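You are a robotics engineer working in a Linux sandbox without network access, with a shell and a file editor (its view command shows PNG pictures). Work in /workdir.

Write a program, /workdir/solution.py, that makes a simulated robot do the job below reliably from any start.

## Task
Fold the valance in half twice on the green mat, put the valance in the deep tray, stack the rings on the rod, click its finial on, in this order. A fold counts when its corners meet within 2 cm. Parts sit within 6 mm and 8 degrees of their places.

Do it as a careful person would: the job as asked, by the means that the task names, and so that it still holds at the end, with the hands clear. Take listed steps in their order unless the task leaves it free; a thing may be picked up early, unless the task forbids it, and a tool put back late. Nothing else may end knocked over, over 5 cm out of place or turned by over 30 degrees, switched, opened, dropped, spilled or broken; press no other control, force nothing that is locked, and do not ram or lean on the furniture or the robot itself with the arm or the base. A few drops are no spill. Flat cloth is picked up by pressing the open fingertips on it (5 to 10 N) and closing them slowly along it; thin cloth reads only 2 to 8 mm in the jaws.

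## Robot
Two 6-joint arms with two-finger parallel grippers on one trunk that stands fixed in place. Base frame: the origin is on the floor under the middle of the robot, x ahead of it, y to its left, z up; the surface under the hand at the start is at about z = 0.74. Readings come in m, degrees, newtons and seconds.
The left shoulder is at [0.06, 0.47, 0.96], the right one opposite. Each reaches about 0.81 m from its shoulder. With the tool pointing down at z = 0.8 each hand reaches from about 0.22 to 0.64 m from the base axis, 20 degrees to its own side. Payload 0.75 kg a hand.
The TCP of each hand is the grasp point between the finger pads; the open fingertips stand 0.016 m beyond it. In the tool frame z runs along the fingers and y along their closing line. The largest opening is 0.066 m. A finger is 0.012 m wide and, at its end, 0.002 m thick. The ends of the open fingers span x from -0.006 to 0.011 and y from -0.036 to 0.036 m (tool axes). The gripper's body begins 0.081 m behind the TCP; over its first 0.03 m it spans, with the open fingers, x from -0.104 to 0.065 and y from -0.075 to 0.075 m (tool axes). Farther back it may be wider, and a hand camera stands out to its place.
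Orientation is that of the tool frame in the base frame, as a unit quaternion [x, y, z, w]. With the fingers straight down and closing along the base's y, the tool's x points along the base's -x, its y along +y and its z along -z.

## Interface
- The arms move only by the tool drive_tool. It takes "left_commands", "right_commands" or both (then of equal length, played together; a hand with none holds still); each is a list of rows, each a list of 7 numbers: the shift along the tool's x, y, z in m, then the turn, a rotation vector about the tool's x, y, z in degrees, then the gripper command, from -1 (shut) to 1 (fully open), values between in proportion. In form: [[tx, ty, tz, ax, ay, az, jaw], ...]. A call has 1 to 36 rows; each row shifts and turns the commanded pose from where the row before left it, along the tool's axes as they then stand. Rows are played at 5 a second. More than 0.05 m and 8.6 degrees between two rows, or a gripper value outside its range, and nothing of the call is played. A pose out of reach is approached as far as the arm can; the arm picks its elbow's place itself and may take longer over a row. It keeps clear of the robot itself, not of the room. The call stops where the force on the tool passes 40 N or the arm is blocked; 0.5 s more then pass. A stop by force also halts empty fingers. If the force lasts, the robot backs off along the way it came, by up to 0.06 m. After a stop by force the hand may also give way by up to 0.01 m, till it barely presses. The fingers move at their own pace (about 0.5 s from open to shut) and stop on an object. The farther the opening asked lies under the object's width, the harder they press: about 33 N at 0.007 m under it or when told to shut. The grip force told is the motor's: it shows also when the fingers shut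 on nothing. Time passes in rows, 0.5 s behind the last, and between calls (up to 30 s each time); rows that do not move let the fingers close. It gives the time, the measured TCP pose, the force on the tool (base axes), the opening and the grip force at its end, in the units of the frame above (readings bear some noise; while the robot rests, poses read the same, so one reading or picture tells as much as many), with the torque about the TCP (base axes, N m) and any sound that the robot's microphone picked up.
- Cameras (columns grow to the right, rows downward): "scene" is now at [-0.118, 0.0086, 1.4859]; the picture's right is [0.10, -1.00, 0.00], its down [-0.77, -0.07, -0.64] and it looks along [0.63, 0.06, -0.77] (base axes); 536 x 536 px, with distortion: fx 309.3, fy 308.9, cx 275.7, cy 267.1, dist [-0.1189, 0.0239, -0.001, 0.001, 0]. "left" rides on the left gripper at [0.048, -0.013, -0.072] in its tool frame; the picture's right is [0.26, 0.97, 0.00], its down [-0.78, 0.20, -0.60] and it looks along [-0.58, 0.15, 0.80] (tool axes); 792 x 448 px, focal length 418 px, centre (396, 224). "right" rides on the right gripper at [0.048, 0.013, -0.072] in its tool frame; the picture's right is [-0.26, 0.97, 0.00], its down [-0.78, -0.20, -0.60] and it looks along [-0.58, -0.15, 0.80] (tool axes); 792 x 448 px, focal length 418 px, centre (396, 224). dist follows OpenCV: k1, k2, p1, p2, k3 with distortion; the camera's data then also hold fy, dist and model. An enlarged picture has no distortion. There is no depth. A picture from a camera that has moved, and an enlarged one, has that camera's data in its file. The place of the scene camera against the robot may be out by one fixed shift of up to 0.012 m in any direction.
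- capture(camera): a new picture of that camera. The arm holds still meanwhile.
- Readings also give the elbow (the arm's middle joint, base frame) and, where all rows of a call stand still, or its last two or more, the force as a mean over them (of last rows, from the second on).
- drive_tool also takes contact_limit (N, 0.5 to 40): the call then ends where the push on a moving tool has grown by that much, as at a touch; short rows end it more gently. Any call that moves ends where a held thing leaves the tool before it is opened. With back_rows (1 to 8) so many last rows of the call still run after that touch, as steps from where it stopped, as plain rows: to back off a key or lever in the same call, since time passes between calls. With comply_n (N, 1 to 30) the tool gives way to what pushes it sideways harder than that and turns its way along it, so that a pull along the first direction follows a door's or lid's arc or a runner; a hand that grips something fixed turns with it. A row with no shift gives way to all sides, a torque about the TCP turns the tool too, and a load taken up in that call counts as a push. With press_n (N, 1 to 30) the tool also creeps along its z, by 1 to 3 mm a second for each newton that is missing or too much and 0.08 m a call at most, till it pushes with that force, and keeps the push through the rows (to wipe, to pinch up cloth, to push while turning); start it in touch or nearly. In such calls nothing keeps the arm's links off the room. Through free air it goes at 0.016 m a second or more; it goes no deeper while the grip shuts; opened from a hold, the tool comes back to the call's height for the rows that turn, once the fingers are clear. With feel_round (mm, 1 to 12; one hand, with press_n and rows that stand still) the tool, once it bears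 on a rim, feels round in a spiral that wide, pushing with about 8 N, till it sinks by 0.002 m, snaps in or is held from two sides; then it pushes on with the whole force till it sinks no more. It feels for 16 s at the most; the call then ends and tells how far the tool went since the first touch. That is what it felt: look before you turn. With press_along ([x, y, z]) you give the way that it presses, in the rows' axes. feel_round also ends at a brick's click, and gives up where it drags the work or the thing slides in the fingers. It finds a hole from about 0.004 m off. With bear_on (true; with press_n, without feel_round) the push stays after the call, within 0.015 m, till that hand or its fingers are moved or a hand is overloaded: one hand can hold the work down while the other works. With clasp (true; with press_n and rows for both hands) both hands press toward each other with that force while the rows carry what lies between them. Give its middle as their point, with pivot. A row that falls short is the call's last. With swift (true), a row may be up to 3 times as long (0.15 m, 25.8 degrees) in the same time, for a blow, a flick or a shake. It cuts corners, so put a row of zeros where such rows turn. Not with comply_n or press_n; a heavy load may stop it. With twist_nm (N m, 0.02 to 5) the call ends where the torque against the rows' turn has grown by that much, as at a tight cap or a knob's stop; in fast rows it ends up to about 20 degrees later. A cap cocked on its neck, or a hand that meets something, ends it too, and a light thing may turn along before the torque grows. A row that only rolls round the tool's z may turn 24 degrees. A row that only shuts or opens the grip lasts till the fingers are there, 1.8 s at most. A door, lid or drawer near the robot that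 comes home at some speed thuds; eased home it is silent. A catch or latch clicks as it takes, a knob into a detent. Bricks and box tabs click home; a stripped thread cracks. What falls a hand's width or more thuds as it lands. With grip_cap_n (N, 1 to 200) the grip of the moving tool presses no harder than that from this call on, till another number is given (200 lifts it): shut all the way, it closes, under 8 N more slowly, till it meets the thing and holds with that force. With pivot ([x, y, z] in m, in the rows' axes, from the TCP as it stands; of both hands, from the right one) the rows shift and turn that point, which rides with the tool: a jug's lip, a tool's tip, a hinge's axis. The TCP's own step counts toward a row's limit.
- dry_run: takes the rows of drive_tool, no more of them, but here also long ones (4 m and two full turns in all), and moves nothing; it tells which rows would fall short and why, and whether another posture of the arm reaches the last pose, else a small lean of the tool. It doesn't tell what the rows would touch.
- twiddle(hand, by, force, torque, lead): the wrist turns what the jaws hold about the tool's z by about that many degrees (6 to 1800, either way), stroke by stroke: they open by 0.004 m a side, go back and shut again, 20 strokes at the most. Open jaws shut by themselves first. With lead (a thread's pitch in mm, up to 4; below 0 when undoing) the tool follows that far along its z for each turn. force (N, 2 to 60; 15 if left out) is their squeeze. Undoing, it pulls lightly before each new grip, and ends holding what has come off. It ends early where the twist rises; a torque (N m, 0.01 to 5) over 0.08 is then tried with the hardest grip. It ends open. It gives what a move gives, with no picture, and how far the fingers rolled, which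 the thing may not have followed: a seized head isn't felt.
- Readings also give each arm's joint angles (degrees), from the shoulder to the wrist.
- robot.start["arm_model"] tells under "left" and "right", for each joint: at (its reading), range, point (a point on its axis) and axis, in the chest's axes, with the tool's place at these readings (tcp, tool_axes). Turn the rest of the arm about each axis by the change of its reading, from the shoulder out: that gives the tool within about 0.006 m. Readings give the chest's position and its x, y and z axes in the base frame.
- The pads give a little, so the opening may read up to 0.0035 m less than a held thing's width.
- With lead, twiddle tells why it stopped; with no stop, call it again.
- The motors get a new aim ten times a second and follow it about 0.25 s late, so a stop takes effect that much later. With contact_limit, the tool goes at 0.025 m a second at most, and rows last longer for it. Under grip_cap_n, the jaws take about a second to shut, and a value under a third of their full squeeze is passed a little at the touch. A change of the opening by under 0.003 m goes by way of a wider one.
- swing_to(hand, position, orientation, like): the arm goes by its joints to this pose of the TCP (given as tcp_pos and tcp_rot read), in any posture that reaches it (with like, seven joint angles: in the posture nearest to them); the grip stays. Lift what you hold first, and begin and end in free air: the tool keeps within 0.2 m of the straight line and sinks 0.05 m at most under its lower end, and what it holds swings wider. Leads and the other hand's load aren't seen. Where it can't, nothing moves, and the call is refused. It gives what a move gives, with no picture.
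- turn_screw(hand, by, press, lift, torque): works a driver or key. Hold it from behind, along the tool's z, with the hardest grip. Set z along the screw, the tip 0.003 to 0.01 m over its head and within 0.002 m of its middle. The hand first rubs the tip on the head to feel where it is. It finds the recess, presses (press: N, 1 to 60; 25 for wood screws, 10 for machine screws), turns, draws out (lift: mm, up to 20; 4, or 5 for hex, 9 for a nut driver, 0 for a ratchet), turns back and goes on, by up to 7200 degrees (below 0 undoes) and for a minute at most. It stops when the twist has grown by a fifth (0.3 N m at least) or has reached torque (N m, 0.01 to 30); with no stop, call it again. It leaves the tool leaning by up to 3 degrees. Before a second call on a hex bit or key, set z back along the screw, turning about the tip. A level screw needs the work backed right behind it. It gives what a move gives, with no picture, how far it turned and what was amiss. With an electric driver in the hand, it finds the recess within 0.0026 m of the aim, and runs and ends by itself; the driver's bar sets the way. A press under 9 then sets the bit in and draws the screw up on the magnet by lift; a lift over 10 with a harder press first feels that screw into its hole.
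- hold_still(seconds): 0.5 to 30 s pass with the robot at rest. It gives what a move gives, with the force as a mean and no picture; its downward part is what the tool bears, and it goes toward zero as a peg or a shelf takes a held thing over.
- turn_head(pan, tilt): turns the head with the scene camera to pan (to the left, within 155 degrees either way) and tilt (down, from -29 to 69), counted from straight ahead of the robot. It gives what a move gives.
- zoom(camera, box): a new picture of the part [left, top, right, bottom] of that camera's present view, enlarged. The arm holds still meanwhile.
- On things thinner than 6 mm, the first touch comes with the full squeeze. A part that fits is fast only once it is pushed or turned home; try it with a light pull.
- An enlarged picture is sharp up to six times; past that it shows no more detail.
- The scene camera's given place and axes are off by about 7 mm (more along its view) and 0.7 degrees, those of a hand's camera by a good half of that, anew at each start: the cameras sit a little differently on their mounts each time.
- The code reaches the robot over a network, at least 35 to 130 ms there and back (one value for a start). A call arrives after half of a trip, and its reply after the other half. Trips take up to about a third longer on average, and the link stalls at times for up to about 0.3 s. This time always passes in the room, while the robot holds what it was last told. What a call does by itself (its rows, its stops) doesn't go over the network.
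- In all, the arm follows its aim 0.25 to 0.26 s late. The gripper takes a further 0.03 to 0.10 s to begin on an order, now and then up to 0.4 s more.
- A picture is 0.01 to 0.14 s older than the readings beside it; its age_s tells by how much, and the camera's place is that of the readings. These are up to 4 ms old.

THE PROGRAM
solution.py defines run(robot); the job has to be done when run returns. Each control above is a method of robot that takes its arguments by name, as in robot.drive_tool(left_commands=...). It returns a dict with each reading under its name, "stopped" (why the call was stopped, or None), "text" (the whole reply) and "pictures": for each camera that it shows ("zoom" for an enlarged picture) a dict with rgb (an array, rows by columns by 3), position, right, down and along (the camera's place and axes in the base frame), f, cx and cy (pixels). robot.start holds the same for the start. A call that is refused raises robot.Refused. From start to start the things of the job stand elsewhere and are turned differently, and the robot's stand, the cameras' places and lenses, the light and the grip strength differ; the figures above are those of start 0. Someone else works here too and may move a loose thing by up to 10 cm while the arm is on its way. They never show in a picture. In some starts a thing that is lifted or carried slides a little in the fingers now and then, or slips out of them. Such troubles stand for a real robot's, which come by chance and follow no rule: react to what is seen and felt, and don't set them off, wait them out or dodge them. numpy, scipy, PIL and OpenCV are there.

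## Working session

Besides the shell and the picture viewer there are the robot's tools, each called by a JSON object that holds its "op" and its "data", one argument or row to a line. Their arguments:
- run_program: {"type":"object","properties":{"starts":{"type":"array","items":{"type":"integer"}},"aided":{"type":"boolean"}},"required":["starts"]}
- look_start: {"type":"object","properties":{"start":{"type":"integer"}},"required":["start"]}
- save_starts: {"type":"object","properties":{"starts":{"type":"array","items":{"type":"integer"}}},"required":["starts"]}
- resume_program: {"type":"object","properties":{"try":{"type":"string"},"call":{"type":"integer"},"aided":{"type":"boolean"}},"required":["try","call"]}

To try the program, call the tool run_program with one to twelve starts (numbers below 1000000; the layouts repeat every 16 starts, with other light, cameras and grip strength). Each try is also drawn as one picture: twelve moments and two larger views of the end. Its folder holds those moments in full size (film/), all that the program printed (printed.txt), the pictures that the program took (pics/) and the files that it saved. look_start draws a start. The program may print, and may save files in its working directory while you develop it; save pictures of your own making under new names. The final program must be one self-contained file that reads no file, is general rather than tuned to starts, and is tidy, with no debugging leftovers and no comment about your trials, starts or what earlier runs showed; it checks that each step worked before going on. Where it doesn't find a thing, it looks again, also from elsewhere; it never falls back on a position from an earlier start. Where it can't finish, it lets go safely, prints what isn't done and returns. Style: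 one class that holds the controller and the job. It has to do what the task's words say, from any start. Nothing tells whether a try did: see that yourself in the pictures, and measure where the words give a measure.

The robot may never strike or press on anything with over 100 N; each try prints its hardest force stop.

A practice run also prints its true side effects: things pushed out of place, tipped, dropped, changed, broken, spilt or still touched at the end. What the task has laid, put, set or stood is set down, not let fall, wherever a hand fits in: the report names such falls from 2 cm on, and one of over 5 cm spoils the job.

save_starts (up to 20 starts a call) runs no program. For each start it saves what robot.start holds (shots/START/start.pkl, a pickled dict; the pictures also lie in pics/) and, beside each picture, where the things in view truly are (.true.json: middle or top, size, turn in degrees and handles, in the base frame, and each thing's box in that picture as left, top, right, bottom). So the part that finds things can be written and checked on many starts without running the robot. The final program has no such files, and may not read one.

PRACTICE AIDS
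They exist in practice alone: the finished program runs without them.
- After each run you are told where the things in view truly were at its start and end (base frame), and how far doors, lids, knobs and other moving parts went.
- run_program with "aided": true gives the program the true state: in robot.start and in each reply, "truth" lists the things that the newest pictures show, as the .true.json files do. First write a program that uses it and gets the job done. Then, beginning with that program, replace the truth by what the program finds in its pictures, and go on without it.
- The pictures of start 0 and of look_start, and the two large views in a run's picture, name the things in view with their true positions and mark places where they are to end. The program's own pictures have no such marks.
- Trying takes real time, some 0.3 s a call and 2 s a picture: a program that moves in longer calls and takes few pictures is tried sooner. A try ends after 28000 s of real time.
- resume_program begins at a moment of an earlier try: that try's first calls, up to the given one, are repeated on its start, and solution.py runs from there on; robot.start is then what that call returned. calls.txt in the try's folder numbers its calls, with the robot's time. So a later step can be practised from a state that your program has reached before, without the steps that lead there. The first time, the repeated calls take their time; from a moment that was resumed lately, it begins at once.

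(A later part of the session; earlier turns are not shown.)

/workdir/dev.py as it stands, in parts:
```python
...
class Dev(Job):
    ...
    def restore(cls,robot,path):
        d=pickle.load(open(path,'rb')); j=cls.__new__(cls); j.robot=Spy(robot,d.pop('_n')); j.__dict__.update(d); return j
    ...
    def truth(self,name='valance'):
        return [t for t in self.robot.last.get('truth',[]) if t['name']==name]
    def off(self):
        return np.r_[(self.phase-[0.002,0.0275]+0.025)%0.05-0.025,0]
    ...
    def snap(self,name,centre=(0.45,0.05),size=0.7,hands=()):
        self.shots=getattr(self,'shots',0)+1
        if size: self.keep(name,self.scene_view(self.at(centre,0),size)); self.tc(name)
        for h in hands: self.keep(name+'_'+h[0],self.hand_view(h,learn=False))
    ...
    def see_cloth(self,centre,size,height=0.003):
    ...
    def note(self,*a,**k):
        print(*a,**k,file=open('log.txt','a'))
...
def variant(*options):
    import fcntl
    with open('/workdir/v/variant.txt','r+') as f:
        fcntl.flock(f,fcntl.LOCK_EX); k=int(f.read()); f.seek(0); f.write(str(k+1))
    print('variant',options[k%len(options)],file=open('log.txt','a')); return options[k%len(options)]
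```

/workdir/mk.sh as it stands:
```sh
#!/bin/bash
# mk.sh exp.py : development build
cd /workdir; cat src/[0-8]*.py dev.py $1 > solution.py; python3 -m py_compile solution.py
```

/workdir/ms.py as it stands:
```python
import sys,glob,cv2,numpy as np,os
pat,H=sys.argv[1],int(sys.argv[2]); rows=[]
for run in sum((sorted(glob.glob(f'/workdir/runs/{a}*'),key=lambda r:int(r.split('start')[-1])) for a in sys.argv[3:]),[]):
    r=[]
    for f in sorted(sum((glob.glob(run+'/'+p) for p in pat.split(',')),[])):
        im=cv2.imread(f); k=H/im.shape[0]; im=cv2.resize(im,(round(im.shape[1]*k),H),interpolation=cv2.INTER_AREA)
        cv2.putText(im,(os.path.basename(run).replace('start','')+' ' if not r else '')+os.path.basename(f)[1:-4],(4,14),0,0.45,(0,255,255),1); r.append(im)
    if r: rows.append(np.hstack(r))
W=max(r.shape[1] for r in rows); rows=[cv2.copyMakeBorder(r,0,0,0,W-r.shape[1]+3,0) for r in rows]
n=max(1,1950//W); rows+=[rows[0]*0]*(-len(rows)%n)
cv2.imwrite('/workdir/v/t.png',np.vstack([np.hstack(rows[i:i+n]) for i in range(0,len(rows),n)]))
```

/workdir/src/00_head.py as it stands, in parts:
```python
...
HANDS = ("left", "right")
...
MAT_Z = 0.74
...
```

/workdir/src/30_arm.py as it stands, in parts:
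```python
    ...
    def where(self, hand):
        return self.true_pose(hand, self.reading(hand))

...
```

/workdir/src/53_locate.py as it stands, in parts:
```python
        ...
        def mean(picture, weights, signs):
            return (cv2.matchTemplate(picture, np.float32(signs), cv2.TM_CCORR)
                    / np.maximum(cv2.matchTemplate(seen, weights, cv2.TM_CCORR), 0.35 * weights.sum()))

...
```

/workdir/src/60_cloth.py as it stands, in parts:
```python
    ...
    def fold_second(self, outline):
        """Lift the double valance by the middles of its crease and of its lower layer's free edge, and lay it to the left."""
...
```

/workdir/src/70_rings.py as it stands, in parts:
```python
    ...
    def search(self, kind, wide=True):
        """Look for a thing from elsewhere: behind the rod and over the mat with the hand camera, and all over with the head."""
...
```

```bash
cd /workdir; cut -c1-250 runs/110_start437/log.txt; sed -n 24,32p runs/110_start437/calls.txt; sed -n 24,32p runs/099_start427/calls.txt; sed -n 24,32p runs/109_start442/calls.txt; ls runs/109_start437; python3 - <<'E'
import glob,re,ast
for f in sorted(glob.glob('/workdir/runs/109*/log.txt')+glob.glob('/workdir/runs/099*/log.txt')):
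    T={int(l.split()[0]):float(l.split()[1]) for l in open(f.replace('log','calls')) if l[0].isdigit()}
    out=[]
    for l in open(f):
        if l.startswith('pinched'):
            n=int(re.search(r'#(\d+)',l)[1]); r=ast.literal_eval(l[l.index('[('):])
            out.append(f"{T[n-1]-T[n-2]:4.1f}s "+' '.join(f"{h[0]}{h[2]:4.1f}N{h[3]:4.1f}" for h in r))
    print(f.split('/')[-2],' | '.join(out))
E
```

```text
TRUTH open [[382, -9, 2], [334, -233, 5], [428, 39, 14], [556, 257, 2]] top 0.766 open 0.6 gaps [229, 253, 68, 318, 288, 538]
corners [[335.0, -234.0], [624.0, 10.0], [553.0, 256.0], [264.0, 41.0]]
pinched #29 t=33 [('l', [456.0, 2.0, 2.0], 3.5, 2.4, 8.1), ('r', [360.0, -199.0, 1.0], 11.9, 2.7, 8.2)]
risen #31 t=34 [('l', [455.0, 6.0, 9.0], -0.8, 2.4, 8.2), ('r', [354.0, -201.0, 8.0], -1.4, 2.4, 8.3)]
risen #32 t=35 [('l', [454.0, 6.0, 19.0], -0.9, 2.4, 8.0), ('r', [353.0, -202.0, 17.0], -1.2, 2.4, 7.5)]
risen #33 t=36 [('l', [455.0, 5.0, 39.0], -0.2, 2.4, 8.4), ('r', [354.0, -201.0, 39.0], -1.0, 2.4, 8.0)]
risen #34 t=37 [('l', [455.0, 5.0, 79.0], -0.7, 2.4, 8.0), ('r', [354.0, -202.0, 79.0], -1.2, 2.4, 7.8)]
24 22.4 s zoom
25 25.7 s drive_tool
26 26.7 s drive_tool
27 28.0 s drive_tool
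28 31.4 s drive_tool
29 33.0 s drive_tool
30 33.2 s capture
31 34.1 s drive_tool
32 35.0 s drive_tool
24 21.9 s drive_tool
25 22.9 s drive_tool
26 24.1 s drive_tool
27 27.5 s drive_tool
28 28.7 s drive_tool
29 30.1 s drive_tool
30 32.0 s drive_tool
31 33.6 s drive_tool
32 37.2 s drive_tool
24 23.8 s drive_tool
25 24.8 s drive_tool
26 25.9 s drive_tool
27 33.6 s drive_tool
28 34.8 s drive_tool
29 36.1 s drive_tool
30 38.1 s drive_tool
31 40.4 s drive_tool
32 42.6 s drive_tool
calls.txt
ck_calibrate.pkl
ck_choose_lane.pkl
ck_foldsNone.pkl
ck_foldsNone_37.pkl
film
film.png
log.txt
pics
printed.txt
s01_cloth.pkl
s01_cloth.png
s02_cloth.pkl
s02_cloth.png
solution.py
099_start424  1.0s l 0.2N 2.2 r 1.5N 2.6 |  8.3s l 8.1N 2.6 r 5.5N 2.6 |  3.3s r 6.5N 2.6 l 4.8N 2.6
099_start425 15.7s l 3.0N 9.5 r 9.5N 2.4 |  3.7s l 8.7N 2.4 r 7.1N 2.4 |  8.0s r 4.1N 2.4 l 4.8N 2.1
099_start426  4.2s l 6.1N 2.4 r10.6N 2.7 |  3.9s l 9.6N 2.4 r 5.4N 2.7 |  2.9s r 6.4N 2.4 l 4.6N 4.4
099_start427  3.4s l 3.3N 7.3 r 6.3N10.5 |  2.6s l-0.4N 0.0 r 0.3N 0.0
099_start428 12.8s l 5.1N 2.3 r 8.7N 2.5 |  9.7s l 2.9N 2.7 r 7.0N 2.3 |  4.0s r 5.2N 2.5 l 5.8N 2.3
099_start429  8.7s l 1.9N 2.6 r 4.3N 2.6 |  8.4s l 6.8N 2.6 r 3.9N 2.2 |  3.6s r 7.5N 2.6 l 3.9N 2.2
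099_start430  8.7s l 2.8N 0.0 r 6.1N 2.6 |  4.4s l 3.2N 2.3 |  3.9s l 8.6N 2.6 r 6.4N 2.6 |  3.9s r 8.2N 2.6 l 4.6N 2.3
099_start431  1.8s l 0.9N 2.4 r 1.6N 2.6 |  3.4s l 4.8N 2.6 r 4.6N 2.6 |  3.3s r 3.8N 2.4 l 3.0N 3.8
099_start432  1.0s l 0.4N 2.5 r 3.5N 2.5 |  2.9s l 9.6N 2.8 r 3.5N 2.5 |  3.7s r 9.2N 2.5 l 2.8N 2.2
099_start433  1.0s l 1.4N 2.4 r 4.8N 2.6 |  3.7s l 3.3N 2.6 r 3.9N 2.6 |  3.0s r 9.2N 2.4 l 3.3N 2.2
099_start434  9.3s l 2.9N 2.5 r 7.7N 2.5 |  8.4s l 3.4N 2.8 r 7.0N 2.5 |  4.0s r 6.4N 2.5 l 3.9N 2.3
099_start435  1.0s l 1.3N 2.4 r 1.9N 2.5 |  3.2s l 9.2N 2.2 r 3.3N 2.5 |  4.2s r 4.8N 2.5 l 2.9N 2.2
109_start436  4.8s l 0.6N 2.6 r14.6N 2.6 |  3.8s l 5.9N 2.6 r 6.4N 2.6 |  4.3s r 4.5N 2.6 l 4.6N 2.3
109_start437 13.3s l 5.1N 2.4 r10.5N 8.8 |  2.9s l-0.3N 0.0 r 0.2N 0.0
109_start438  1.0s l 0.7N 2.4 r 0.6N 2.4 |  3.1s l 4.4N 2.4 r 4.5N 2.4 |  1.0s r 0.8N 2.4 l 0.9N 4.8
109_start439 13.0s l 2.6N 2.3 r 5.0N 2.7 |  4.8s l 4.9N 2.3 r 7.9N 2.3 |  4.2s r10.8N 2.7 l 6.1N 2.3
109_start440  8.1s l 3.3N 2.2 r 4.0N 2.5 |  4.0s l 3.1N 2.8 r 5.5N 2.5 |  3.7s r 6.4N 1.9 l 4.9N 2.2
109_start441  8.1s l 1.8N 2.3 r 6.6N 2.6 |  3.8s l 6.0N 2.6 r 3.8N 2.3 |  3.5s r 4.5N 2.6 l 5.2N 3.8
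109_start442  7.7s l 1.9N 2.4 r 6.8N 2.4 |  8.6s l 1.8N 2.6 r 2.9N 2.6 |  3.5s r 3.4N 1.9 l 3.7N 2.4 |  2.6s l-0.2N 0.0 r 0.8N 0.0 |  2.8s l 1.4N 0.0 r-0.8N 0.0
109_start443  8.2s l 5.2N 2.5 r 5.7N 2.5 |  2.7s l 6.4N 2.3 r 4.2N 2.5 |  2.9s r 3.5N 2.5 l 4.8N 2.3
109_start444  3.8s l 2.4N 7.3 r 6.2N 2.4 |  7.9s l 2.3N 2.8 r 8.7N 2.4 |  3.1s r 7.6N 2.4 l 5.0N 3.2
109_start445 13.3s l 2.5N 2.5 r 9.2N 2.5 |  4.1s l 2.7N 2.5 r 8.2N 2.5 |  8.0s r 5.6N 2.5 l 5.2N 2.2
109_start446  1.0s l 1.4N 2.3 r 1.7N 2.6 |  3.5s l 6.2N 2.6 r 5.8N 2.8 |  4.4s r 7.7N 2.5 l 4.9N 2.4
109_start447  2.9s l 5.9N 2.4 r 7.6N 2.7 |  8.1s l 5.1N 2.7 r 4.6N 2.4 |  8.1s r10.6N 2.7 l 6.3N 4.8
```

```bash
cd /workdir; cat > e66.py <<'E'
class T(Dev):
    def carry(self,*a,**k):
        try: super().carry(*a,**k)
        finally:
            self.st('carried'); self.note('span',self.span*1000,np.linalg.norm((self.where('left')-self.where('right'))[:3,3])*1000,self.state['left_contact_force'],self.state['right_contact_force'])
            self.snap('c',size=0,hands=['right'])
    def st(self,l,hands=HANDS):
        super().st(l,hands)
        if l=='pinched': self.snap('p',size=0,hands=['right'])
def run(robot):
    j=T.restore(robot,'/workdir/runs/109_start442/ck_dressed1.pkl')
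    o=j.see_cloth((0.4,j.lane),0.51)
    try: j.fold_second(o); j.see_cloth((0.4,j.lane+0.08),0.4)
    except Slipped: j.note('SLIP')
E
./mk.sh e66.py
```

```text
(no output)
```

{"op": "resume_program", "data": {
  "try": "109_start442",
  "call": 58,
  "aided": true
}}

```text
start 442: the program ran to its end; ended at 132 s after 19 calls; force stops 0; side effects: none; picture: runs/111_start442/film.png
truly, at the start (base frame, m): valance middle [0.434, 0.111, 0.746], its own corners [[0.379, 0.089, 0.742], [0.331, -0.135, 0.745], [0.425, 0.137, 0.754], [0.553, 0.355, 0.742]], 60% lying open; green mat top [0.612, 0.119, 0.74], turned -90.0 degrees; order tray top [0.423, -0.28, 0.745], turned -83.0 degrees; curtain ring rod middle [0.515, 0.41, 0.785], turned -90.0 degrees; curtain ring middle [0.393, 0.452, 0.75], turned -167.0 degrees; curtain ring middle [0.272, 0.369, 0.75], turned -84.0 degrees; curtain ring middle [0.336, 0.447, 0.75], turned -84.0 degrees; curtain ring middle [0.271, 0.567, 0.745], turned 139.0 degrees; curtain ring middle [0.544, 0.495, 0.745], turned -46.0 degrees; ball finial middle [0.446, 0.615, 0.755], turned -19.0 degrees; curtain ring tray middle [0.338, 0.412, 0.744], turned -84.0 degrees; deep tray middle [0.423, -0.28, 0.755], turned -83.0 degrees
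truly, at the end (base frame, m): valance middle [0.382, 0.104, 0.745], its own corners [[0.268, 0.184, 0.741], [0.273, 0.186, 0.744], [0.265, 0.194, 0.747], [0.275, 0.19, 0.749]], 26% lying open; green mat top [0.612, 0.119, 0.74], turned -90.0 degrees; order tray top [0.423, -0.28, 0.745], turned -83.0 degrees; curtain ring rod middle [0.515, 0.41, 0.785], turned -90.0 degrees; curtain ring middle [0.393, 0.452, 0.75], turned -167.0 degrees; curtain ring middle [0.272, 0.369, 0.75], turned -84.0 degrees; curtain ring middle [0.336, 0.447, 0.75], turned -84.0 degrees; curtain ring middle [0.271, 0.567, 0.745], turned 139.0 degrees; curtain ring middle [0.544, 0.495, 0.745], turned -46.0 degrees; ball finial middle [0.446, 0.615, 0.755], turned -19.0 degrees; curtain ring tray middle [0.338, 0.412, 0.744], turned -84.0 degrees; hem guide middle [0.275, -0.564, 0.748], turned -90.0 degrees; bobbin case middle [0.35, -0.52, 0.747], turned -90.0 degrees; wound bobbin middle [0.35, -0.59, 0.746], turned -90.0 degrees; bobbin cover middle [0.445, -0.525, 0.758], turned -90.0 degrees; guide thumb nut middle [0.27, -0.655, 0.745], turned -90.0 degrees
```

```bash
cd /workdir; cut -c1-250 runs/111_start442/log.txt; python3 ms.py 's*_r.png' 300 111
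```

```text
TRUTH f1 [[268, -131, 5], [273, -126, 1], [272, 230, 1], [274, 221, 4]] top 0.755 open 0.51 gaps [8, 10, 361, 352, 356, 347]
corners [[268.0, -132.0], [512.0, -129.0], [509.0, 230.0], [270.0, 229.0]]
bare 0.011
pinched #64 t=112 [('r', [262.0, 58.0, 1.0], 4.8, 2.4, 9.9), ('l', [489.0, 48.0, 2.0], 3.6, 2.9, 10.1)]
carried #66 t=114 [('l', [486.0, 50.0, 79.0], -1.1, 2.2, 7.5), ('r', [259.0, 53.0, 80.0], -1.2, 2.4, 10.0)]
span 229.14409320401936 226.93310929385945 [0.0, 0.5, -1.1] [-0.4, 0.4, -1.2]
carried #68 t=116 [('l', [488.0, 52.0, 201.0], -1.3, 2.2, 7.5), ('r', [259.0, 51.0, 200.0], -0.5, 2.4, 10.0)]
span 229.14409320401936 229.1737024704977 [0.2, -0.2, -1.3] [0.8, -0.1, -0.5]
carried #70 t=119 [('l', [488.0, 245.0, 189.0], -0.7, 2.2, 7.3), ('r', [261.0, 245.0, 191.0], 0.2, 2.4, 9.9)]
span 229.14409320401936 226.8585897452673 [2.8, -2.1, -0.7] [-2.0, -3.1, 0.2]
carried #72 t=123 [('l', [489.0, 34.0, 13.0], 1.3, 2.4, 8.5), ('r', [260.0, 34.0, 11.0], -0.2, 2.4, 9.9)]
span 229.14409320401936 229.2974012272643 [-2.4, 2.5, 1.3] [0.0, -0.2, -0.2]
TRUTH f2 [[270, 189, 1], [275, 191, 4], [267, 199, 7], [277, 195, 9]] top 0.764 open 0.26 gaps [6, 11, 12, 12, 12, 7]
corners [[268.0, 25.0], [509.0, 28.0], [517.0, 208.0], [269.0, 200.0]]
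```

View /workdir/v/t.png

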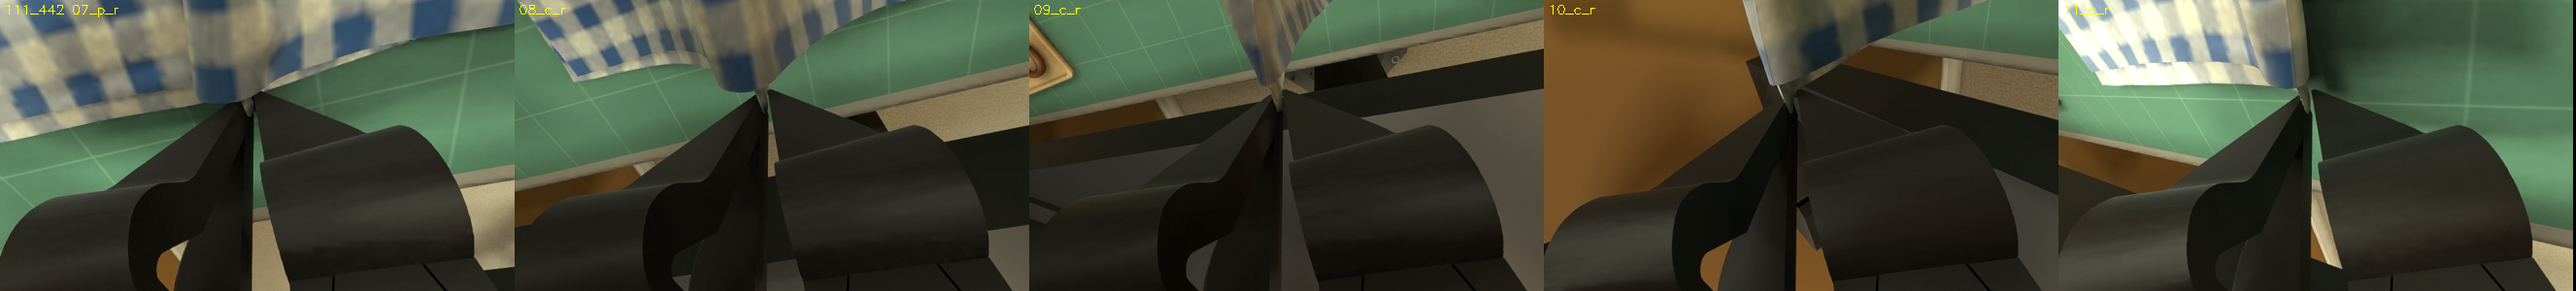

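```bash
cd /workdir; python3 - <<'E'
import glob,re,ast,numpy as np
for f in sorted(glob.glob('/workdir/runs/09*/log.txt')+glob.glob('/workdir/runs/10*/log.txt')):
    L=open(f).read().split('\n'); c=None
    for i,l in enumerate(L):
        m=re.match(r'TRUTH (\w+) (\[\[.*\]\])',l)
        if m and m[1]=='f1': c=np.array(ast.literal_eval(m[2]))
        if l.startswith('bare'): b=float(l[5:])*1000
        if l.startswith('pinched') and "[('r'" in l and "('l'" in l and c is not None:
            r=ast.literal_eval(l[l.index('[('):])
            nx=[re.match(r'TRUTH (\w+) (\[\[.*\]\])',x) for x in L[i:] if x.startswith('TRUTH f2')]
            d=np.array(ast.literal_eval(nx[0][2]))[:,:2] if nx else None
            print(f.split('/')[-2].replace('start',''),'bare %.0f'%b,'gap',r[0][3],'F',r[0][2],'dx %.0f'%(r[0][1][0]-c[1:3,0].mean()),'dy low %.0f'%(r[0][1][1]-c[1:3,1].mean()),'left dy %.0f'%(r[1][1][1]-c[1:3,1].mean()),'lgap',r[1][3],'top-low y %.0f'%(c[[0,3],1].mean()-c[1:3,1].mean()),None if d is None else (d[1:]-d[0]).tolist())
E
```

```text
090_412 bare 8 gap 2.0 F 7.8 dx -18 dy low -0 left dy -14 lgap 2.9 top-low y -14 [[27, -14], [5, 7], [19, 6]]
090_413 bare 14 gap 2.0 F 6.3 dx -8 dy low 8 left dy -4 lgap 2.2 top-low y -6 [[3, -5], [0, 4], [14, 1]]
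090_414 bare 15 gap 2.5 F 9.9 dx -11 dy low 6 left dy -10 lgap 10.3 top-low y -8 [[6, -1], [8, 6], [22, 5]]
090_415 bare 13 gap 1.9 F 7.3 dx -11 dy low 6 left dy -12 lgap 2.4 top-low y -8 [[10, 3], [1, 9], [12, 3]]
090_416 bare 14 gap 2.0 F 9.3 dx -10 dy low 8 left dy -10 lgap 5.0 top-low y -8 [[15, -13], [4, 15], [22, 14]]
090_417 bare 13 gap 1.9 F 5.6 dx -9 dy low 5 left dy -7 lgap 2.1 top-low y -6 [[6, 1], [0, 8], [10, 2]]
090_418 bare 13 gap 2.5 F 6.5 dx -11 dy low 5 left dy -6 lgap 2.3 top-low y -6 [[7, 1], [6, 3], [19, 5]]
090_419 bare 14 gap 1.9 F 3.6 dx -8 dy low 8 left dy -8 lgap 2.3 top-low y -6 [[8, 0], [9, 15], [25, 12]]
090_420 bare 11 gap 2.5 F 7.4 dx -12 dy low 5 left dy -5 lgap 2.5 top-low y -8 [[12, 9], [8, 14], [20, 11]]
090_421 bare 13 gap 2.0 F 10.0 dx -6 dy low 7 left dy -6 lgap 2.2 top-low y -6 [[8, 0], [8, 13], [22, 12]]
090_422 bare 13 gap 2.4 F 4.6 dx -11 dy low 5 left dy -7 lgap 2.2 top-low y -7 [[4, 3], [4, 10], [15, 5]]
090_423 bare 13 gap 1.8 F 10.2 dx -12 dy low 10 left dy -6 lgap 2.9 top-low y -4 [[6, 3], [3, 11], [17, 8]]
091_417 bare 13 gap 2.5 F 6.1 dx -8 dy low 5 left dy -6 lgap 2.1 top-low y -6 None
092_416 bare 14 gap 2.0 F 7.6 dx -10 dy low 8 left dy -10 lgap 7.5 top-low y -8 None
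093_417 bare 13 gap 1.9 F 6.9 dx -10 dy low 5 left dy -7 lgap 2.3 top-low y -6 None
094_416 bare 14 gap 2.0 F 4.7 dx -10 dy low 8 left dy -10 lgap 4.5 top-low y -8 None
095_416 bare 14 gap 2.0 F 8.1 dx -10 dy low 8 left dy -10 lgap 5.0 top-low y -8 None
096_417 bare 13 gap 1.9 F 5.9 dx -9 dy low 5 left dy -7 lgap 2.3 top-low y -6 None
099_424 bare 13 gap 2.6 F 6.5 dx -8 dy low 9 left dy -33 lgap 2.6 top-low y -8 [[6, 5], [-1, 10], [16, 7]]
099_425 bare 13 gap 2.4 F 4.1 dx -9 dy low 4 left dy -10 lgap 2.1 top-low y -7 [[9, 11], [7, 15], [19, 12]]
099_426 bare 10 gap 2.4 F 6.4 dx -12 dy low 5 left dy -16 lgap 4.4 top-low y -6 [[9, 16], [4, 20], [10, 16]]
099_428 bare 13 gap 2.5 F 5.2 dx -9 dy low 3 left dy -13 lgap 2.3 top-low y -10 [[10, 11], [4, 16], [17, 12]]
099_429 bare 12 gap 2.6 F 7.5 dx -10 dy low 4 left dy -8 lgap 2.2 top-low y -8 [[8, 3], [4, 8], [16, 5]]
099_430 bare 11 gap 2.6 F 8.2 dx -12 dy low 6 left dy -11 lgap 2.3 top-low y -8 [[6, 5], [3, 9], [12, 4]]
099_431 bare 12 gap 2.4 F 3.8 dx -10 dy low 7 left dy -22 lgap 3.8 top-low y -6 [[9, 8], [3, 11], [13, 9]]
099_432 bare 12 gap 2.5 F 9.2 dx -13 dy low 3 left dy -10 lgap 2.2 top-low y -9 [[3, 4], [2, 10], [11, 6]]
099_433 bare 11 gap 2.4 F 9.2 dx -12 dy low 4 left dy -10 lgap 2.2 top-low y -8 [[7, 3], [6, 6], [14, 1]]
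099_434 bare 12 gap 2.5 F 6.4 dx -10 dy low 6 left dy -9 lgap 2.3 top-low y -6 [[9, 3], [5, 8], [17, 7]]
099_435 bare 13 gap 2.5 F 4.8 dx -12 dy low 5 left dy -9 lgap 2.2 top-low y -7 [[8, 5], [7, 11], [19, 7]]
109_436 bare 13 gap 2.6 F 4.5 dx -10 dy low 1 left dy -8 lgap 2.3 top-low y -11 [[2, -3], [-3, 3], [0, -14]]
109_438 bare 13 gap 2.4 F 0.8 dx -8 dy low 4 left dy -12 lgap 4.8 top-low y -6 [[8, 8], [-7, 12], [9, 9]]
109_439 bare 13 gap 2.7 F 10.8 dx -12 dy low 4 left dy -8 lgap 2.3 top-low y -10 [[7, 5], [4, 13], [18, 8]]
109_440 bare 13 gap 1.9 F 6.4 dx -10 dy low 5 left dy -9 lgap 2.2 top-low y -10 [[-2, -12], [-12, -6], [-6, -22]]
109_441 bare 11 gap 2.6 F 4.5 dx -12 dy low 2 left dy -8 lgap 3.8 top-low y -10 [[9, 4], [4, 12], [14, 10]]
109_442 bare 11 gap 1.9 F 3.4 dx -12 dy low 6 left dy -3 lgap 2.4 top-low y -7 None
109_443 bare 11 gap 2.5 F 3.5 dx -8 dy low 4 left dy -10 lgap 2.3 top-low y -9 [[7, 4], [5, 9], [17, 7]]
109_444 bare 11 gap 2.4 F 7.6 dx -12 dy low 5 left dy -5 lgap 3.2 top-low y -7 [[-2, -14], [-8, -8], [-8, -26]]
109_445 bare 12 gap 2.5 F 5.6 dx -10 dy low 4 left dy -10 lgap 2.2 top-low y -8 [[4, 6], [1, 12], [17, 10]]
109_446 bare 12 gap 2.5 F 7.7 dx -10 dy low 6 left dy -10 lgap 2.4 top-low y -6 [[7, 5], [1, 9], [11, 5]]
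109_447 bare 10 gap 2.7 F 10.6 dx -10 dy low 4 left dy -4 lgap 4.8 top-low y -6 [[-13, 3], [-16, 11], [1, 12]]
```

```bash
cd /workdir; cat > t11.py <<'E'
import glob,re,ast,sys,numpy as np
for f in sum((sorted(glob.glob(f'/workdir/runs/{a}*/log.txt')) for a in sys.argv[1:]),[]):
    L=open(f).read().split('\n'); c=None
    for i,l in enumerate(L):
        m=re.match(r'TRUTH (\w+) (\[\[.*\]\])',l)
        if m and m[1]=='f1': c=np.array(ast.literal_eval(m[2]))[:,:2]; k=np.array(ast.literal_eval(L[i+1][8:]))
        if l.startswith('bare'): b=float(l[5:])*1000
        if l.startswith('pinched') and "[('r'" in l and "('l'" in l and c is not None:
            r=ast.literal_eval(l[l.index('[('):])
            nx=[re.match(r'TRUTH (\w+) (\[\[.*\]\])',x) for x in L[i:] if x.startswith('TRUTH f2')]
            d=np.array(ast.literal_eval(nx[0][2]))[:,:2] if nx else None
            u=(c[2]-c[1])/np.linalg.norm(c[2]-c[1]); v=np.array([u[1],-u[0]]); m=c[1:3].mean(0)
            R,Lf=np.array(r[0][1][:2]),np.array(r[1][1][:2]); far=k[1:3].mean(0)
            print(f.split('/')[-2].replace('start',''),'bare %2.0f'%b,'gap',r[0][3],'R %3.0f %2.0f'%((R-m)@v,(R-m)@u),'L-far %3.0f %3.0f'%((Lf-far)@v,(Lf-far)@u),'far y %3.0f'%((far-m)@u),'lgap',r[1][3],'A-B',np.round([(c[0]-c[1])@v,(c[0]-c[1])@u]),'D-C',np.round([(c[3]-c[2])@v,(c[3]-c[2])@u]),'yaw %3.0f'%np.degrees(np.arctan2(-u[0],u[1])),None if d is None else (d[1:]-d[0]).tolist())
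E
python3 t11.py 090 099 109 111
```

```text
090_412 bare  8 gap 2.0 R -18  0 L-far -18  -4 far y -20 lgap 2.9 A-B [-23. -20.] D-C [ 6. -7.] yaw   3 [[27, -14], [5, 7], [19, 6]]
090_413 bare 14 gap 2.0 R  -8  8 L-far -21  -2 far y  -3 lgap 2.2 A-B [-6. -4.] D-C [ 6. -8.] yaw   0 [[3, -5], [0, 4], [14, 1]]
090_414 bare 15 gap 2.5 R -11  5 L-far -20  -6 far y  -1 lgap 10.3 A-B [-7. -7.] D-C [ 3. -8.] yaw  -1 [[6, -1], [8, 6], [22, 5]]
090_415 bare 13 gap 1.9 R -11  6 L-far -19  -6 far y  -5 lgap 2.4 A-B [-8. -7.] D-C [  3. -10.] yaw  -0 [[10, 3], [1, 9], [12, 3]]
090_416 bare 14 gap 2.0 R -10  7 L-far -18  -4 far y  -5 lgap 5.0 A-B [-6. -7.] D-C [ 7. -8.] yaw  -0 [[15, -13], [4, 15], [22, 14]]
090_417 bare 13 gap 1.9 R  -9  5 L-far -20  -4 far y  -4 lgap 2.1 A-B [-8. -4.] D-C [ 6. -7.] yaw  -0 [[6, 1], [0, 8], [10, 2]]
090_418 bare 13 gap 2.5 R -11  5 L-far -22  -6 far y  -0 lgap 2.3 A-B [-5. -5.] D-C [ 2. -8.] yaw  -0 [[7, 1], [6, 3], [19, 5]]
090_419 bare 14 gap 1.9 R  -8  8 L-far -19  -5 far y  -2 lgap 2.3 A-B [-7. -4.] D-C [ 5. -7.] yaw  -0 [[8, 0], [9, 15], [25, 12]]
090_420 bare 11 gap 2.5 R -12  5 L-far -23  -4 far y  -1 lgap 2.5 A-B [-8. -7.] D-C [ -1. -10.] yaw   0 [[12, 9], [8, 14], [20, 11]]
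090_421 bare 13 gap 2.0 R  -6  7 L-far -20  -5 far y  -3 lgap 2.2 A-B [-7. -5.] D-C [ 5. -8.] yaw   0 [[8, 0], [8, 13], [22, 12]]
090_422 bare 13 gap 2.4 R -11  5 L-far -21  -4 far y  -1 lgap 2.2 A-B [-5. -5.] D-C [ 2. -9.] yaw  -1 [[4, 3], [4, 10], [15, 5]]
090_423 bare 13 gap 1.8 R -12  9 L-far -21  -5 far y  -1 lgap 2.9 A-B [-8. -3.] D-C [ 6. -6.] yaw  -0 [[6, 3], [3, 11], [17, 8]]
099_424 bare 13 gap 2.6 R  -9  8 L-far -18  -4 far y  -2 lgap 2.6 A-B [-7. -6.] D-C [ 6. -9.] yaw  -7 [[6, 5], [-1, 10], [16, 7]]
099_425 bare 13 gap 2.4 R  -9  3 L-far -23  -6 far y  -1 lgap 2.1 A-B [-4. -5.] D-C [ 4. -9.] yaw  -1 [[9, 11], [7, 15], [19, 12]]
099_426 bare 10 gap 2.4 R -12  4 L-far -18  -2 far y  -2 lgap 4.4 A-B [-6. -4.] D-C [-2. -7.] yaw  -3 [[9, 16], [4, 20], [10, 16]]
099_428 bare 13 gap 2.5 R  -9  3 L-far -20  -5 far y  -3 lgap 2.3 A-B [-6. -7.] D-C [  2. -12.] yaw  -1 [[10, 11], [4, 16], [17, 12]]
099_429 bare 12 gap 2.6 R -11  3 L-far -21  -5 far y  -2 lgap 2.2 A-B [-6. -7.] D-C [ 3. -9.] yaw  -0 [[8, 3], [4, 8], [16, 5]]
099_430 bare 11 gap 2.6 R -13  6 L-far -20  -5 far y  -1 lgap 2.3 A-B [-6. -7.] D-C [ -3. -10.] yaw  -1 [[6, 5], [3, 9], [12, 4]]
099_431 bare 12 gap 2.4 R -10  6 L-far -18  -2 far y  -4 lgap 3.8 A-B [-9. -5.] D-C [ 3. -8.] yaw  -4 [[9, 8], [3, 11], [13, 9]]
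099_432 bare 12 gap 2.5 R -13  3 L-far -23  -6 far y  -2 lgap 2.2 A-B [-6. -8.] D-C [  0. -10.] yaw  -1 [[3, 4], [2, 10], [11, 6]]
099_433 bare 11 gap 2.4 R -12  4 L-far -22  -4 far y   1 lgap 2.2 A-B [-4. -6.] D-C [ -3. -10.] yaw  -2 [[7, 3], [6, 6], [14, 1]]
099_434 bare 12 gap 2.5 R -11  6 L-far -20  -4 far y  -2 lgap 2.3 A-B [-7. -4.] D-C [ 3. -9.] yaw  -1 [[9, 3], [5, 8], [17, 7]]
099_435 bare 13 gap 2.5 R -12  5 L-far -20  -4 far y   1 lgap 2.2 A-B [-5. -5.] D-C [ 0. -9.] yaw  -1 [[8, 5], [7, 11], [19, 7]]
109_436 bare 13 gap 2.6 R -10  1 L-far -25  -4 far y  -1 lgap 2.3 A-B [ -4. -10.] D-C [  0. -12.] yaw  -1 [[2, -3], [-3, 3], [0, -14]]
109_438 bare 13 gap 2.4 R  -8  4 L-far -17  -3 far y  -3 lgap 4.8 A-B [-9. -4.] D-C [ 5. -8.] yaw  -1 [[8, 8], [-7, 12], [9, 9]]
109_439 bare 13 gap 2.7 R -13  4 L-far -20  -4 far y  -2 lgap 2.3 A-B [-5. -8.] D-C [  3. -11.] yaw  -0 [[7, 5], [4, 13], [18, 8]]
109_440 bare 13 gap 1.9 R -10  5 L-far -22  -4 far y  -4 lgap 2.2 A-B [-5. -9.] D-C [  3. -12.] yaw  -0 [[-2, -12], [-12, -6], [-6, -22]]
109_441 bare 11 gap 2.6 R -12  2 L-far -22  -5 far y  -5 lgap 3.8 A-B [-9. -8.] D-C [ -1. -12.] yaw   0 [[9, 4], [4, 12], [14, 10]]
109_442 bare 11 gap 1.9 R -12  6 L-far -22  -1 far y  -2 lgap 2.4 A-B [-5. -5.] D-C [ 2. -9.] yaw   0 None
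109_443 bare 11 gap 2.5 R  -8  4 L-far -19  -4 far y  -3 lgap 2.3 A-B [-5. -7.] D-C [  1. -11.] yaw  -1 [[7, 4], [5, 9], [17, 7]]
109_444 bare 11 gap 2.4 R -12  5 L-far -22  -4 far y  -0 lgap 3.2 A-B [-9. -5.] D-C [-2. -9.] yaw  -0 [[-2, -14], [-8, -8], [-8, -26]]
109_445 bare 12 gap 2.5 R -10  4 L-far -18  -3 far y  -4 lgap 2.2 A-B [-5. -7.] D-C [  4. -10.] yaw  -1 [[4, 6], [1, 12], [17, 10]]
109_446 bare 12 gap 2.5 R -10  6 L-far -20  -5 far y  -3 lgap 2.4 A-B [-5. -5.] D-C [ 1. -8.] yaw  -0 [[7, 5], [1, 9], [11, 5]]
109_447 bare 10 gap 2.7 R -10  4 L-far -16  -2 far y  -5 lgap 4.8 A-B [-9. -5.] D-C [ 3. -8.] yaw   1 [[-13, 3], [-16, 11], [1, 12]]
111_442 bare 11 gap 2.4 R -10  6 L-far -22  -2 far y  -2 lgap 2.9 A-B [-5. -5.] D-C [ 2. -9.] yaw   0 [[5, 2], [-3, 10], [7, 6]]
```

```bash
cd /workdir; grep dressed1 runs/109_start44[04]/log.txt runs/109_start436/log.txt; cat > e67.py <<'E'
class T(Dev):
    def rel(self,l):
        c=(np.array(self.truth()[0]['own_corners'])+self.off()-[0,0,MAT_Z])*1000
        self.note('REL',l,(self.where('right')[:3,3]*1000-[0,0,740]).round(),c[0].round(),(c[1:]-c[0]).round().astype(int).tolist())
    def carry(self,*a,**k):
        super().carry(*a,**k); self.rel('carry'); self.snap('c',(0.3,self.goal['right'][1,3]),0.4)
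def run(robot):
    s=variant('109_start444','109_start440','109_start436')
    j=T.restore(robot,f'/workdir/runs/{s}/ck_dressed1.pkl')
    o=j.see_cloth((0.4,j.lane),0.51)
    try: j.fold_second(o); j.see_cloth((0.4,j.lane+0.08),0.4)
    except Slipped: j.note('SLIP')
E
./mk.sh e67.py; echo -n 0 > v/variant.txt
```

```text
runs/109_start440/log.txt:CHECKPOINT dressed1 call 58 t 98.8
runs/109_start444/log.txt:CHECKPOINT dressed1 call 65 t 104.5
runs/109_start436/log.txt:CHECKPOINT dressed1 call 65 t 103.8
```

{"op": "resume_program", "data": {
  "try": "109_start444",
  "call": 65,
  "aided": true
}}

```text
start 444: the program ran to its end; ended at 140 s after 21 calls; force stops 0; side effects: none; picture: runs/112_start444/film.png
truly, at the start (base frame, m): valance middle [0.434, 0.011, 0.746], its own corners [[0.379, -0.011, 0.742], [0.331, -0.235, 0.745], [0.425, 0.037, 0.754], [0.553, 0.255, 0.742]], 60% lying open; green mat top [0.612, 0.019, 0.74], turned -90.0 degrees; order tray top [0.443, -0.374, 0.745], turned -93.0 degrees; curtain ring rod middle [0.564, 0.403, 0.785], turned -23.0 degrees; curtain ring middle [0.34, 0.377, 0.75], turned -72.0 degrees; curtain ring middle [0.371, 0.544, 0.745], turned -168.0 degrees; curtain ring middle [0.493, 0.271, 0.745], turned -88.0 degrees; curtain ring middle [0.276, 0.366, 0.75], turned 33.0 degrees; curtain ring middle [0.32, 0.465, 0.745], turned 135.0 degrees; ball finial middle [0.408, 0.304, 0.76], turned -81.0 degrees; curtain ring tray middle [0.331, 0.327, 0.744], turned -81.0 degrees; deep tray middle [0.443, -0.374, 0.755], turned -93.0 degrees
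truly, at the end (base frame, m): valance middle [0.394, 0.092, 0.745], its own corners [[0.282, 0.181, 0.741], [0.283, 0.175, 0.744], [0.278, 0.18, 0.746], [0.28, 0.162, 0.75]], 26% lying open; green mat top [0.612, 0.019, 0.74], turned -90.0 degrees; order tray top [0.443, -0.374, 0.745], turned -93.0 degrees; curtain ring rod middle [0.564, 0.403, 0.785], turned -23.0 degrees; curtain ring middle [0.34, 0.377, 0.75], turned -72.0 degrees; curtain ring middle [0.371, 0.544, 0.745], turned -168.0 degrees; curtain ring middle [0.493, 0.271, 0.745], turned -88.0 degrees; curtain ring middle [0.276, 0.366, 0.75], turned 33.0 degrees; curtain ring middle [0.32, 0.465, 0.745], turned 135.0 degrees; ball finial middle [0.408, 0.304, 0.76], turned -81.0 degrees; curtain ring tray middle [0.331, 0.327, 0.744], turned -81.0 degrees; bobbin case middle [0.35, -0.62, 0.747], turned -90.0 degrees; deep tray middle [0.443, -0.374, 0.755], turned -93.0 degrees; hem guide middle [0.275, -0.664, 0.748], turned -90.0 degrees; bobbin cover middle [0.445, -0.625, 0.758], turned -90.0 degrees; wound bobbin middle [0.35, -0.69, 0.746], turned -90.0 degrees
```

{"op": "resume_program", "data": {
  "try": "109_start440",
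  "call": 58,
  "aided": true
}}

```text
start 440: the program ran to its end; ended at 137 s after 18 calls; force stops 0; side effects: none; picture: runs/113_start440/film.png
truly, at the start (base frame, m): valance middle [0.434, 0.011, 0.746], its own corners [[0.379, -0.011, 0.742], [0.331, -0.235, 0.745], [0.425, 0.037, 0.754], [0.553, 0.255, 0.742]], 60% lying open; green mat top [0.612, 0.019, 0.74], turned -90.0 degrees; order tray top [0.408, -0.383, 0.745], turned -94.0 degrees; curtain ring rod middle [0.54, 0.323, 0.785], turned 154.0 degrees; curtain ring middle [0.257, 0.482, 0.745], turned 117.0 degrees; curtain ring middle [0.287, 0.323, 0.75], turned -134.0 degrees; curtain ring middle [0.357, 0.378, 0.75], turned -92.0 degrees; curtain ring middle [0.295, 0.394, 0.75], turned -119.0 degrees; curtain ring middle [0.587, 0.468, 0.745], turned -23.0 degrees; ball finial middle [0.404, 0.302, 0.76], turned -78.0 degrees; curtain ring tray middle [0.354, 0.343, 0.744], turned -92.0 degrees; deep tray middle [0.408, -0.383, 0.755], turned -94.0 degrees
truly, at the end (base frame, m): valance middle [0.385, 0.098, 0.745], its own corners [[0.264, 0.167, 0.741], [0.271, 0.182, 0.746], [0.268, 0.187, 0.748], [0.28, 0.181, 0.752]], 26% lying open; green mat top [0.612, 0.019, 0.74], turned -90.0 degrees; order tray top [0.408, -0.383, 0.745], turned -94.0 degrees; curtain ring rod middle [0.54, 0.323, 0.785], turned 154.0 degrees; curtain ring middle [0.257, 0.482, 0.745], turned 117.0 degrees; curtain ring middle [0.287, 0.323, 0.75], turned -134.0 degrees; curtain ring middle [0.357, 0.378, 0.75], turned -92.0 degrees; curtain ring middle [0.295, 0.394, 0.75], turned -119.0 degrees; curtain ring middle [0.587, 0.468, 0.745], turned -23.0 degrees;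 ball finial middle [0.404, 0.302, 0.76], turned -78.0 degrees; curtain ring tray middle [0.354, 0.343, 0.744], turned -92.0 degrees; deep tray middle [0.408, -0.383, 0.755], turned -94.0 degrees; bobbin case middle [0.35, -0.62, 0.747], turned -90.0 degrees; hem guide middle [0.275, -0.664, 0.748], turned -90.0 degrees; bobbin cover middle [0.445, -0.625, 0.758], turned -90.0 degrees; wound bobbin middle [0.35, -0.69, 0.746], turned -90.0 degrees
```

```bash
cd /workdir; for r in runs/112* runs/113*; do grep -E '^(variant|REL|pinched|TRUTH f2|SLIP)' $r/log.txt | cut -c1-200; done; python3 ms.py 's*_c.png' 450 112 113
```

```text
variant 109_start444
pinched #72 t=118 [('r', [264.0, 41.0, 0.0], 1.9, 2.4, 10.2), ('l', [492.0, 30.0, 4.0], 1.3, 3.2, 8.2)]
REL carry [264.  38.  75.] [253. -76.   3.] [[7, 7, -2], [25, 236, -2], [27, 226, 3]]
REL carry [264.  35. 199.] [265.  11.  35.] [[6, 15, 6], [4, 27, 0], [5, 57, 23]]
REL carry [266. 230. 190.] [275. 218.  15.] [[0, 27, 17], [-9, 44, 19], [-6, 52, 41]]
REL carry [263.  21.  11.] [275. 185.   1.] [[1, -6, 3], [-5, -1, 5], [-3, -19, 9]]
TRUTH f2 [[275, 185, 1], [276, 179, 4], [271, 184, 6], [273, 166, 10]] top 0.764 open 0.26 gaps [7, 19, 6, 21, 7, 15]
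variant 109_start440
pinched #64 t=112 [('r', [262.0, 44.0, -0.0], 6.8, 2.5, 8.6), ('l', [488.0, 31.0, 3.0], 8.6, 2.2, 8.1)]
REL carry [258.  41.  78.] [256. -96.   3.] [[2, 12, -2], [12, 271, -2], [15, 259, 3]]
REL carry [259.  39. 198.] [259.  17.  40.] [[4, 12, 1], [7, 14, -6], [13, 47, 11]]
REL carry [261. 232. 189.] [264. 233.  24.] [[-1, 16, 9], [-4, 20, 9], [6, 41, 25]]
REL carry [257.  21.  12.] [260. 167.   1.] [[7, 14, 4], [4, 19, 7], [15, 14, 11]]
TRUTH f2 [[260, 167, 1], [267, 182, 6], [264, 187, 8], [276, 181, 12]] top 0.767 open 0.26 gaps [17, 14, 22, 24, 6, 11]
```

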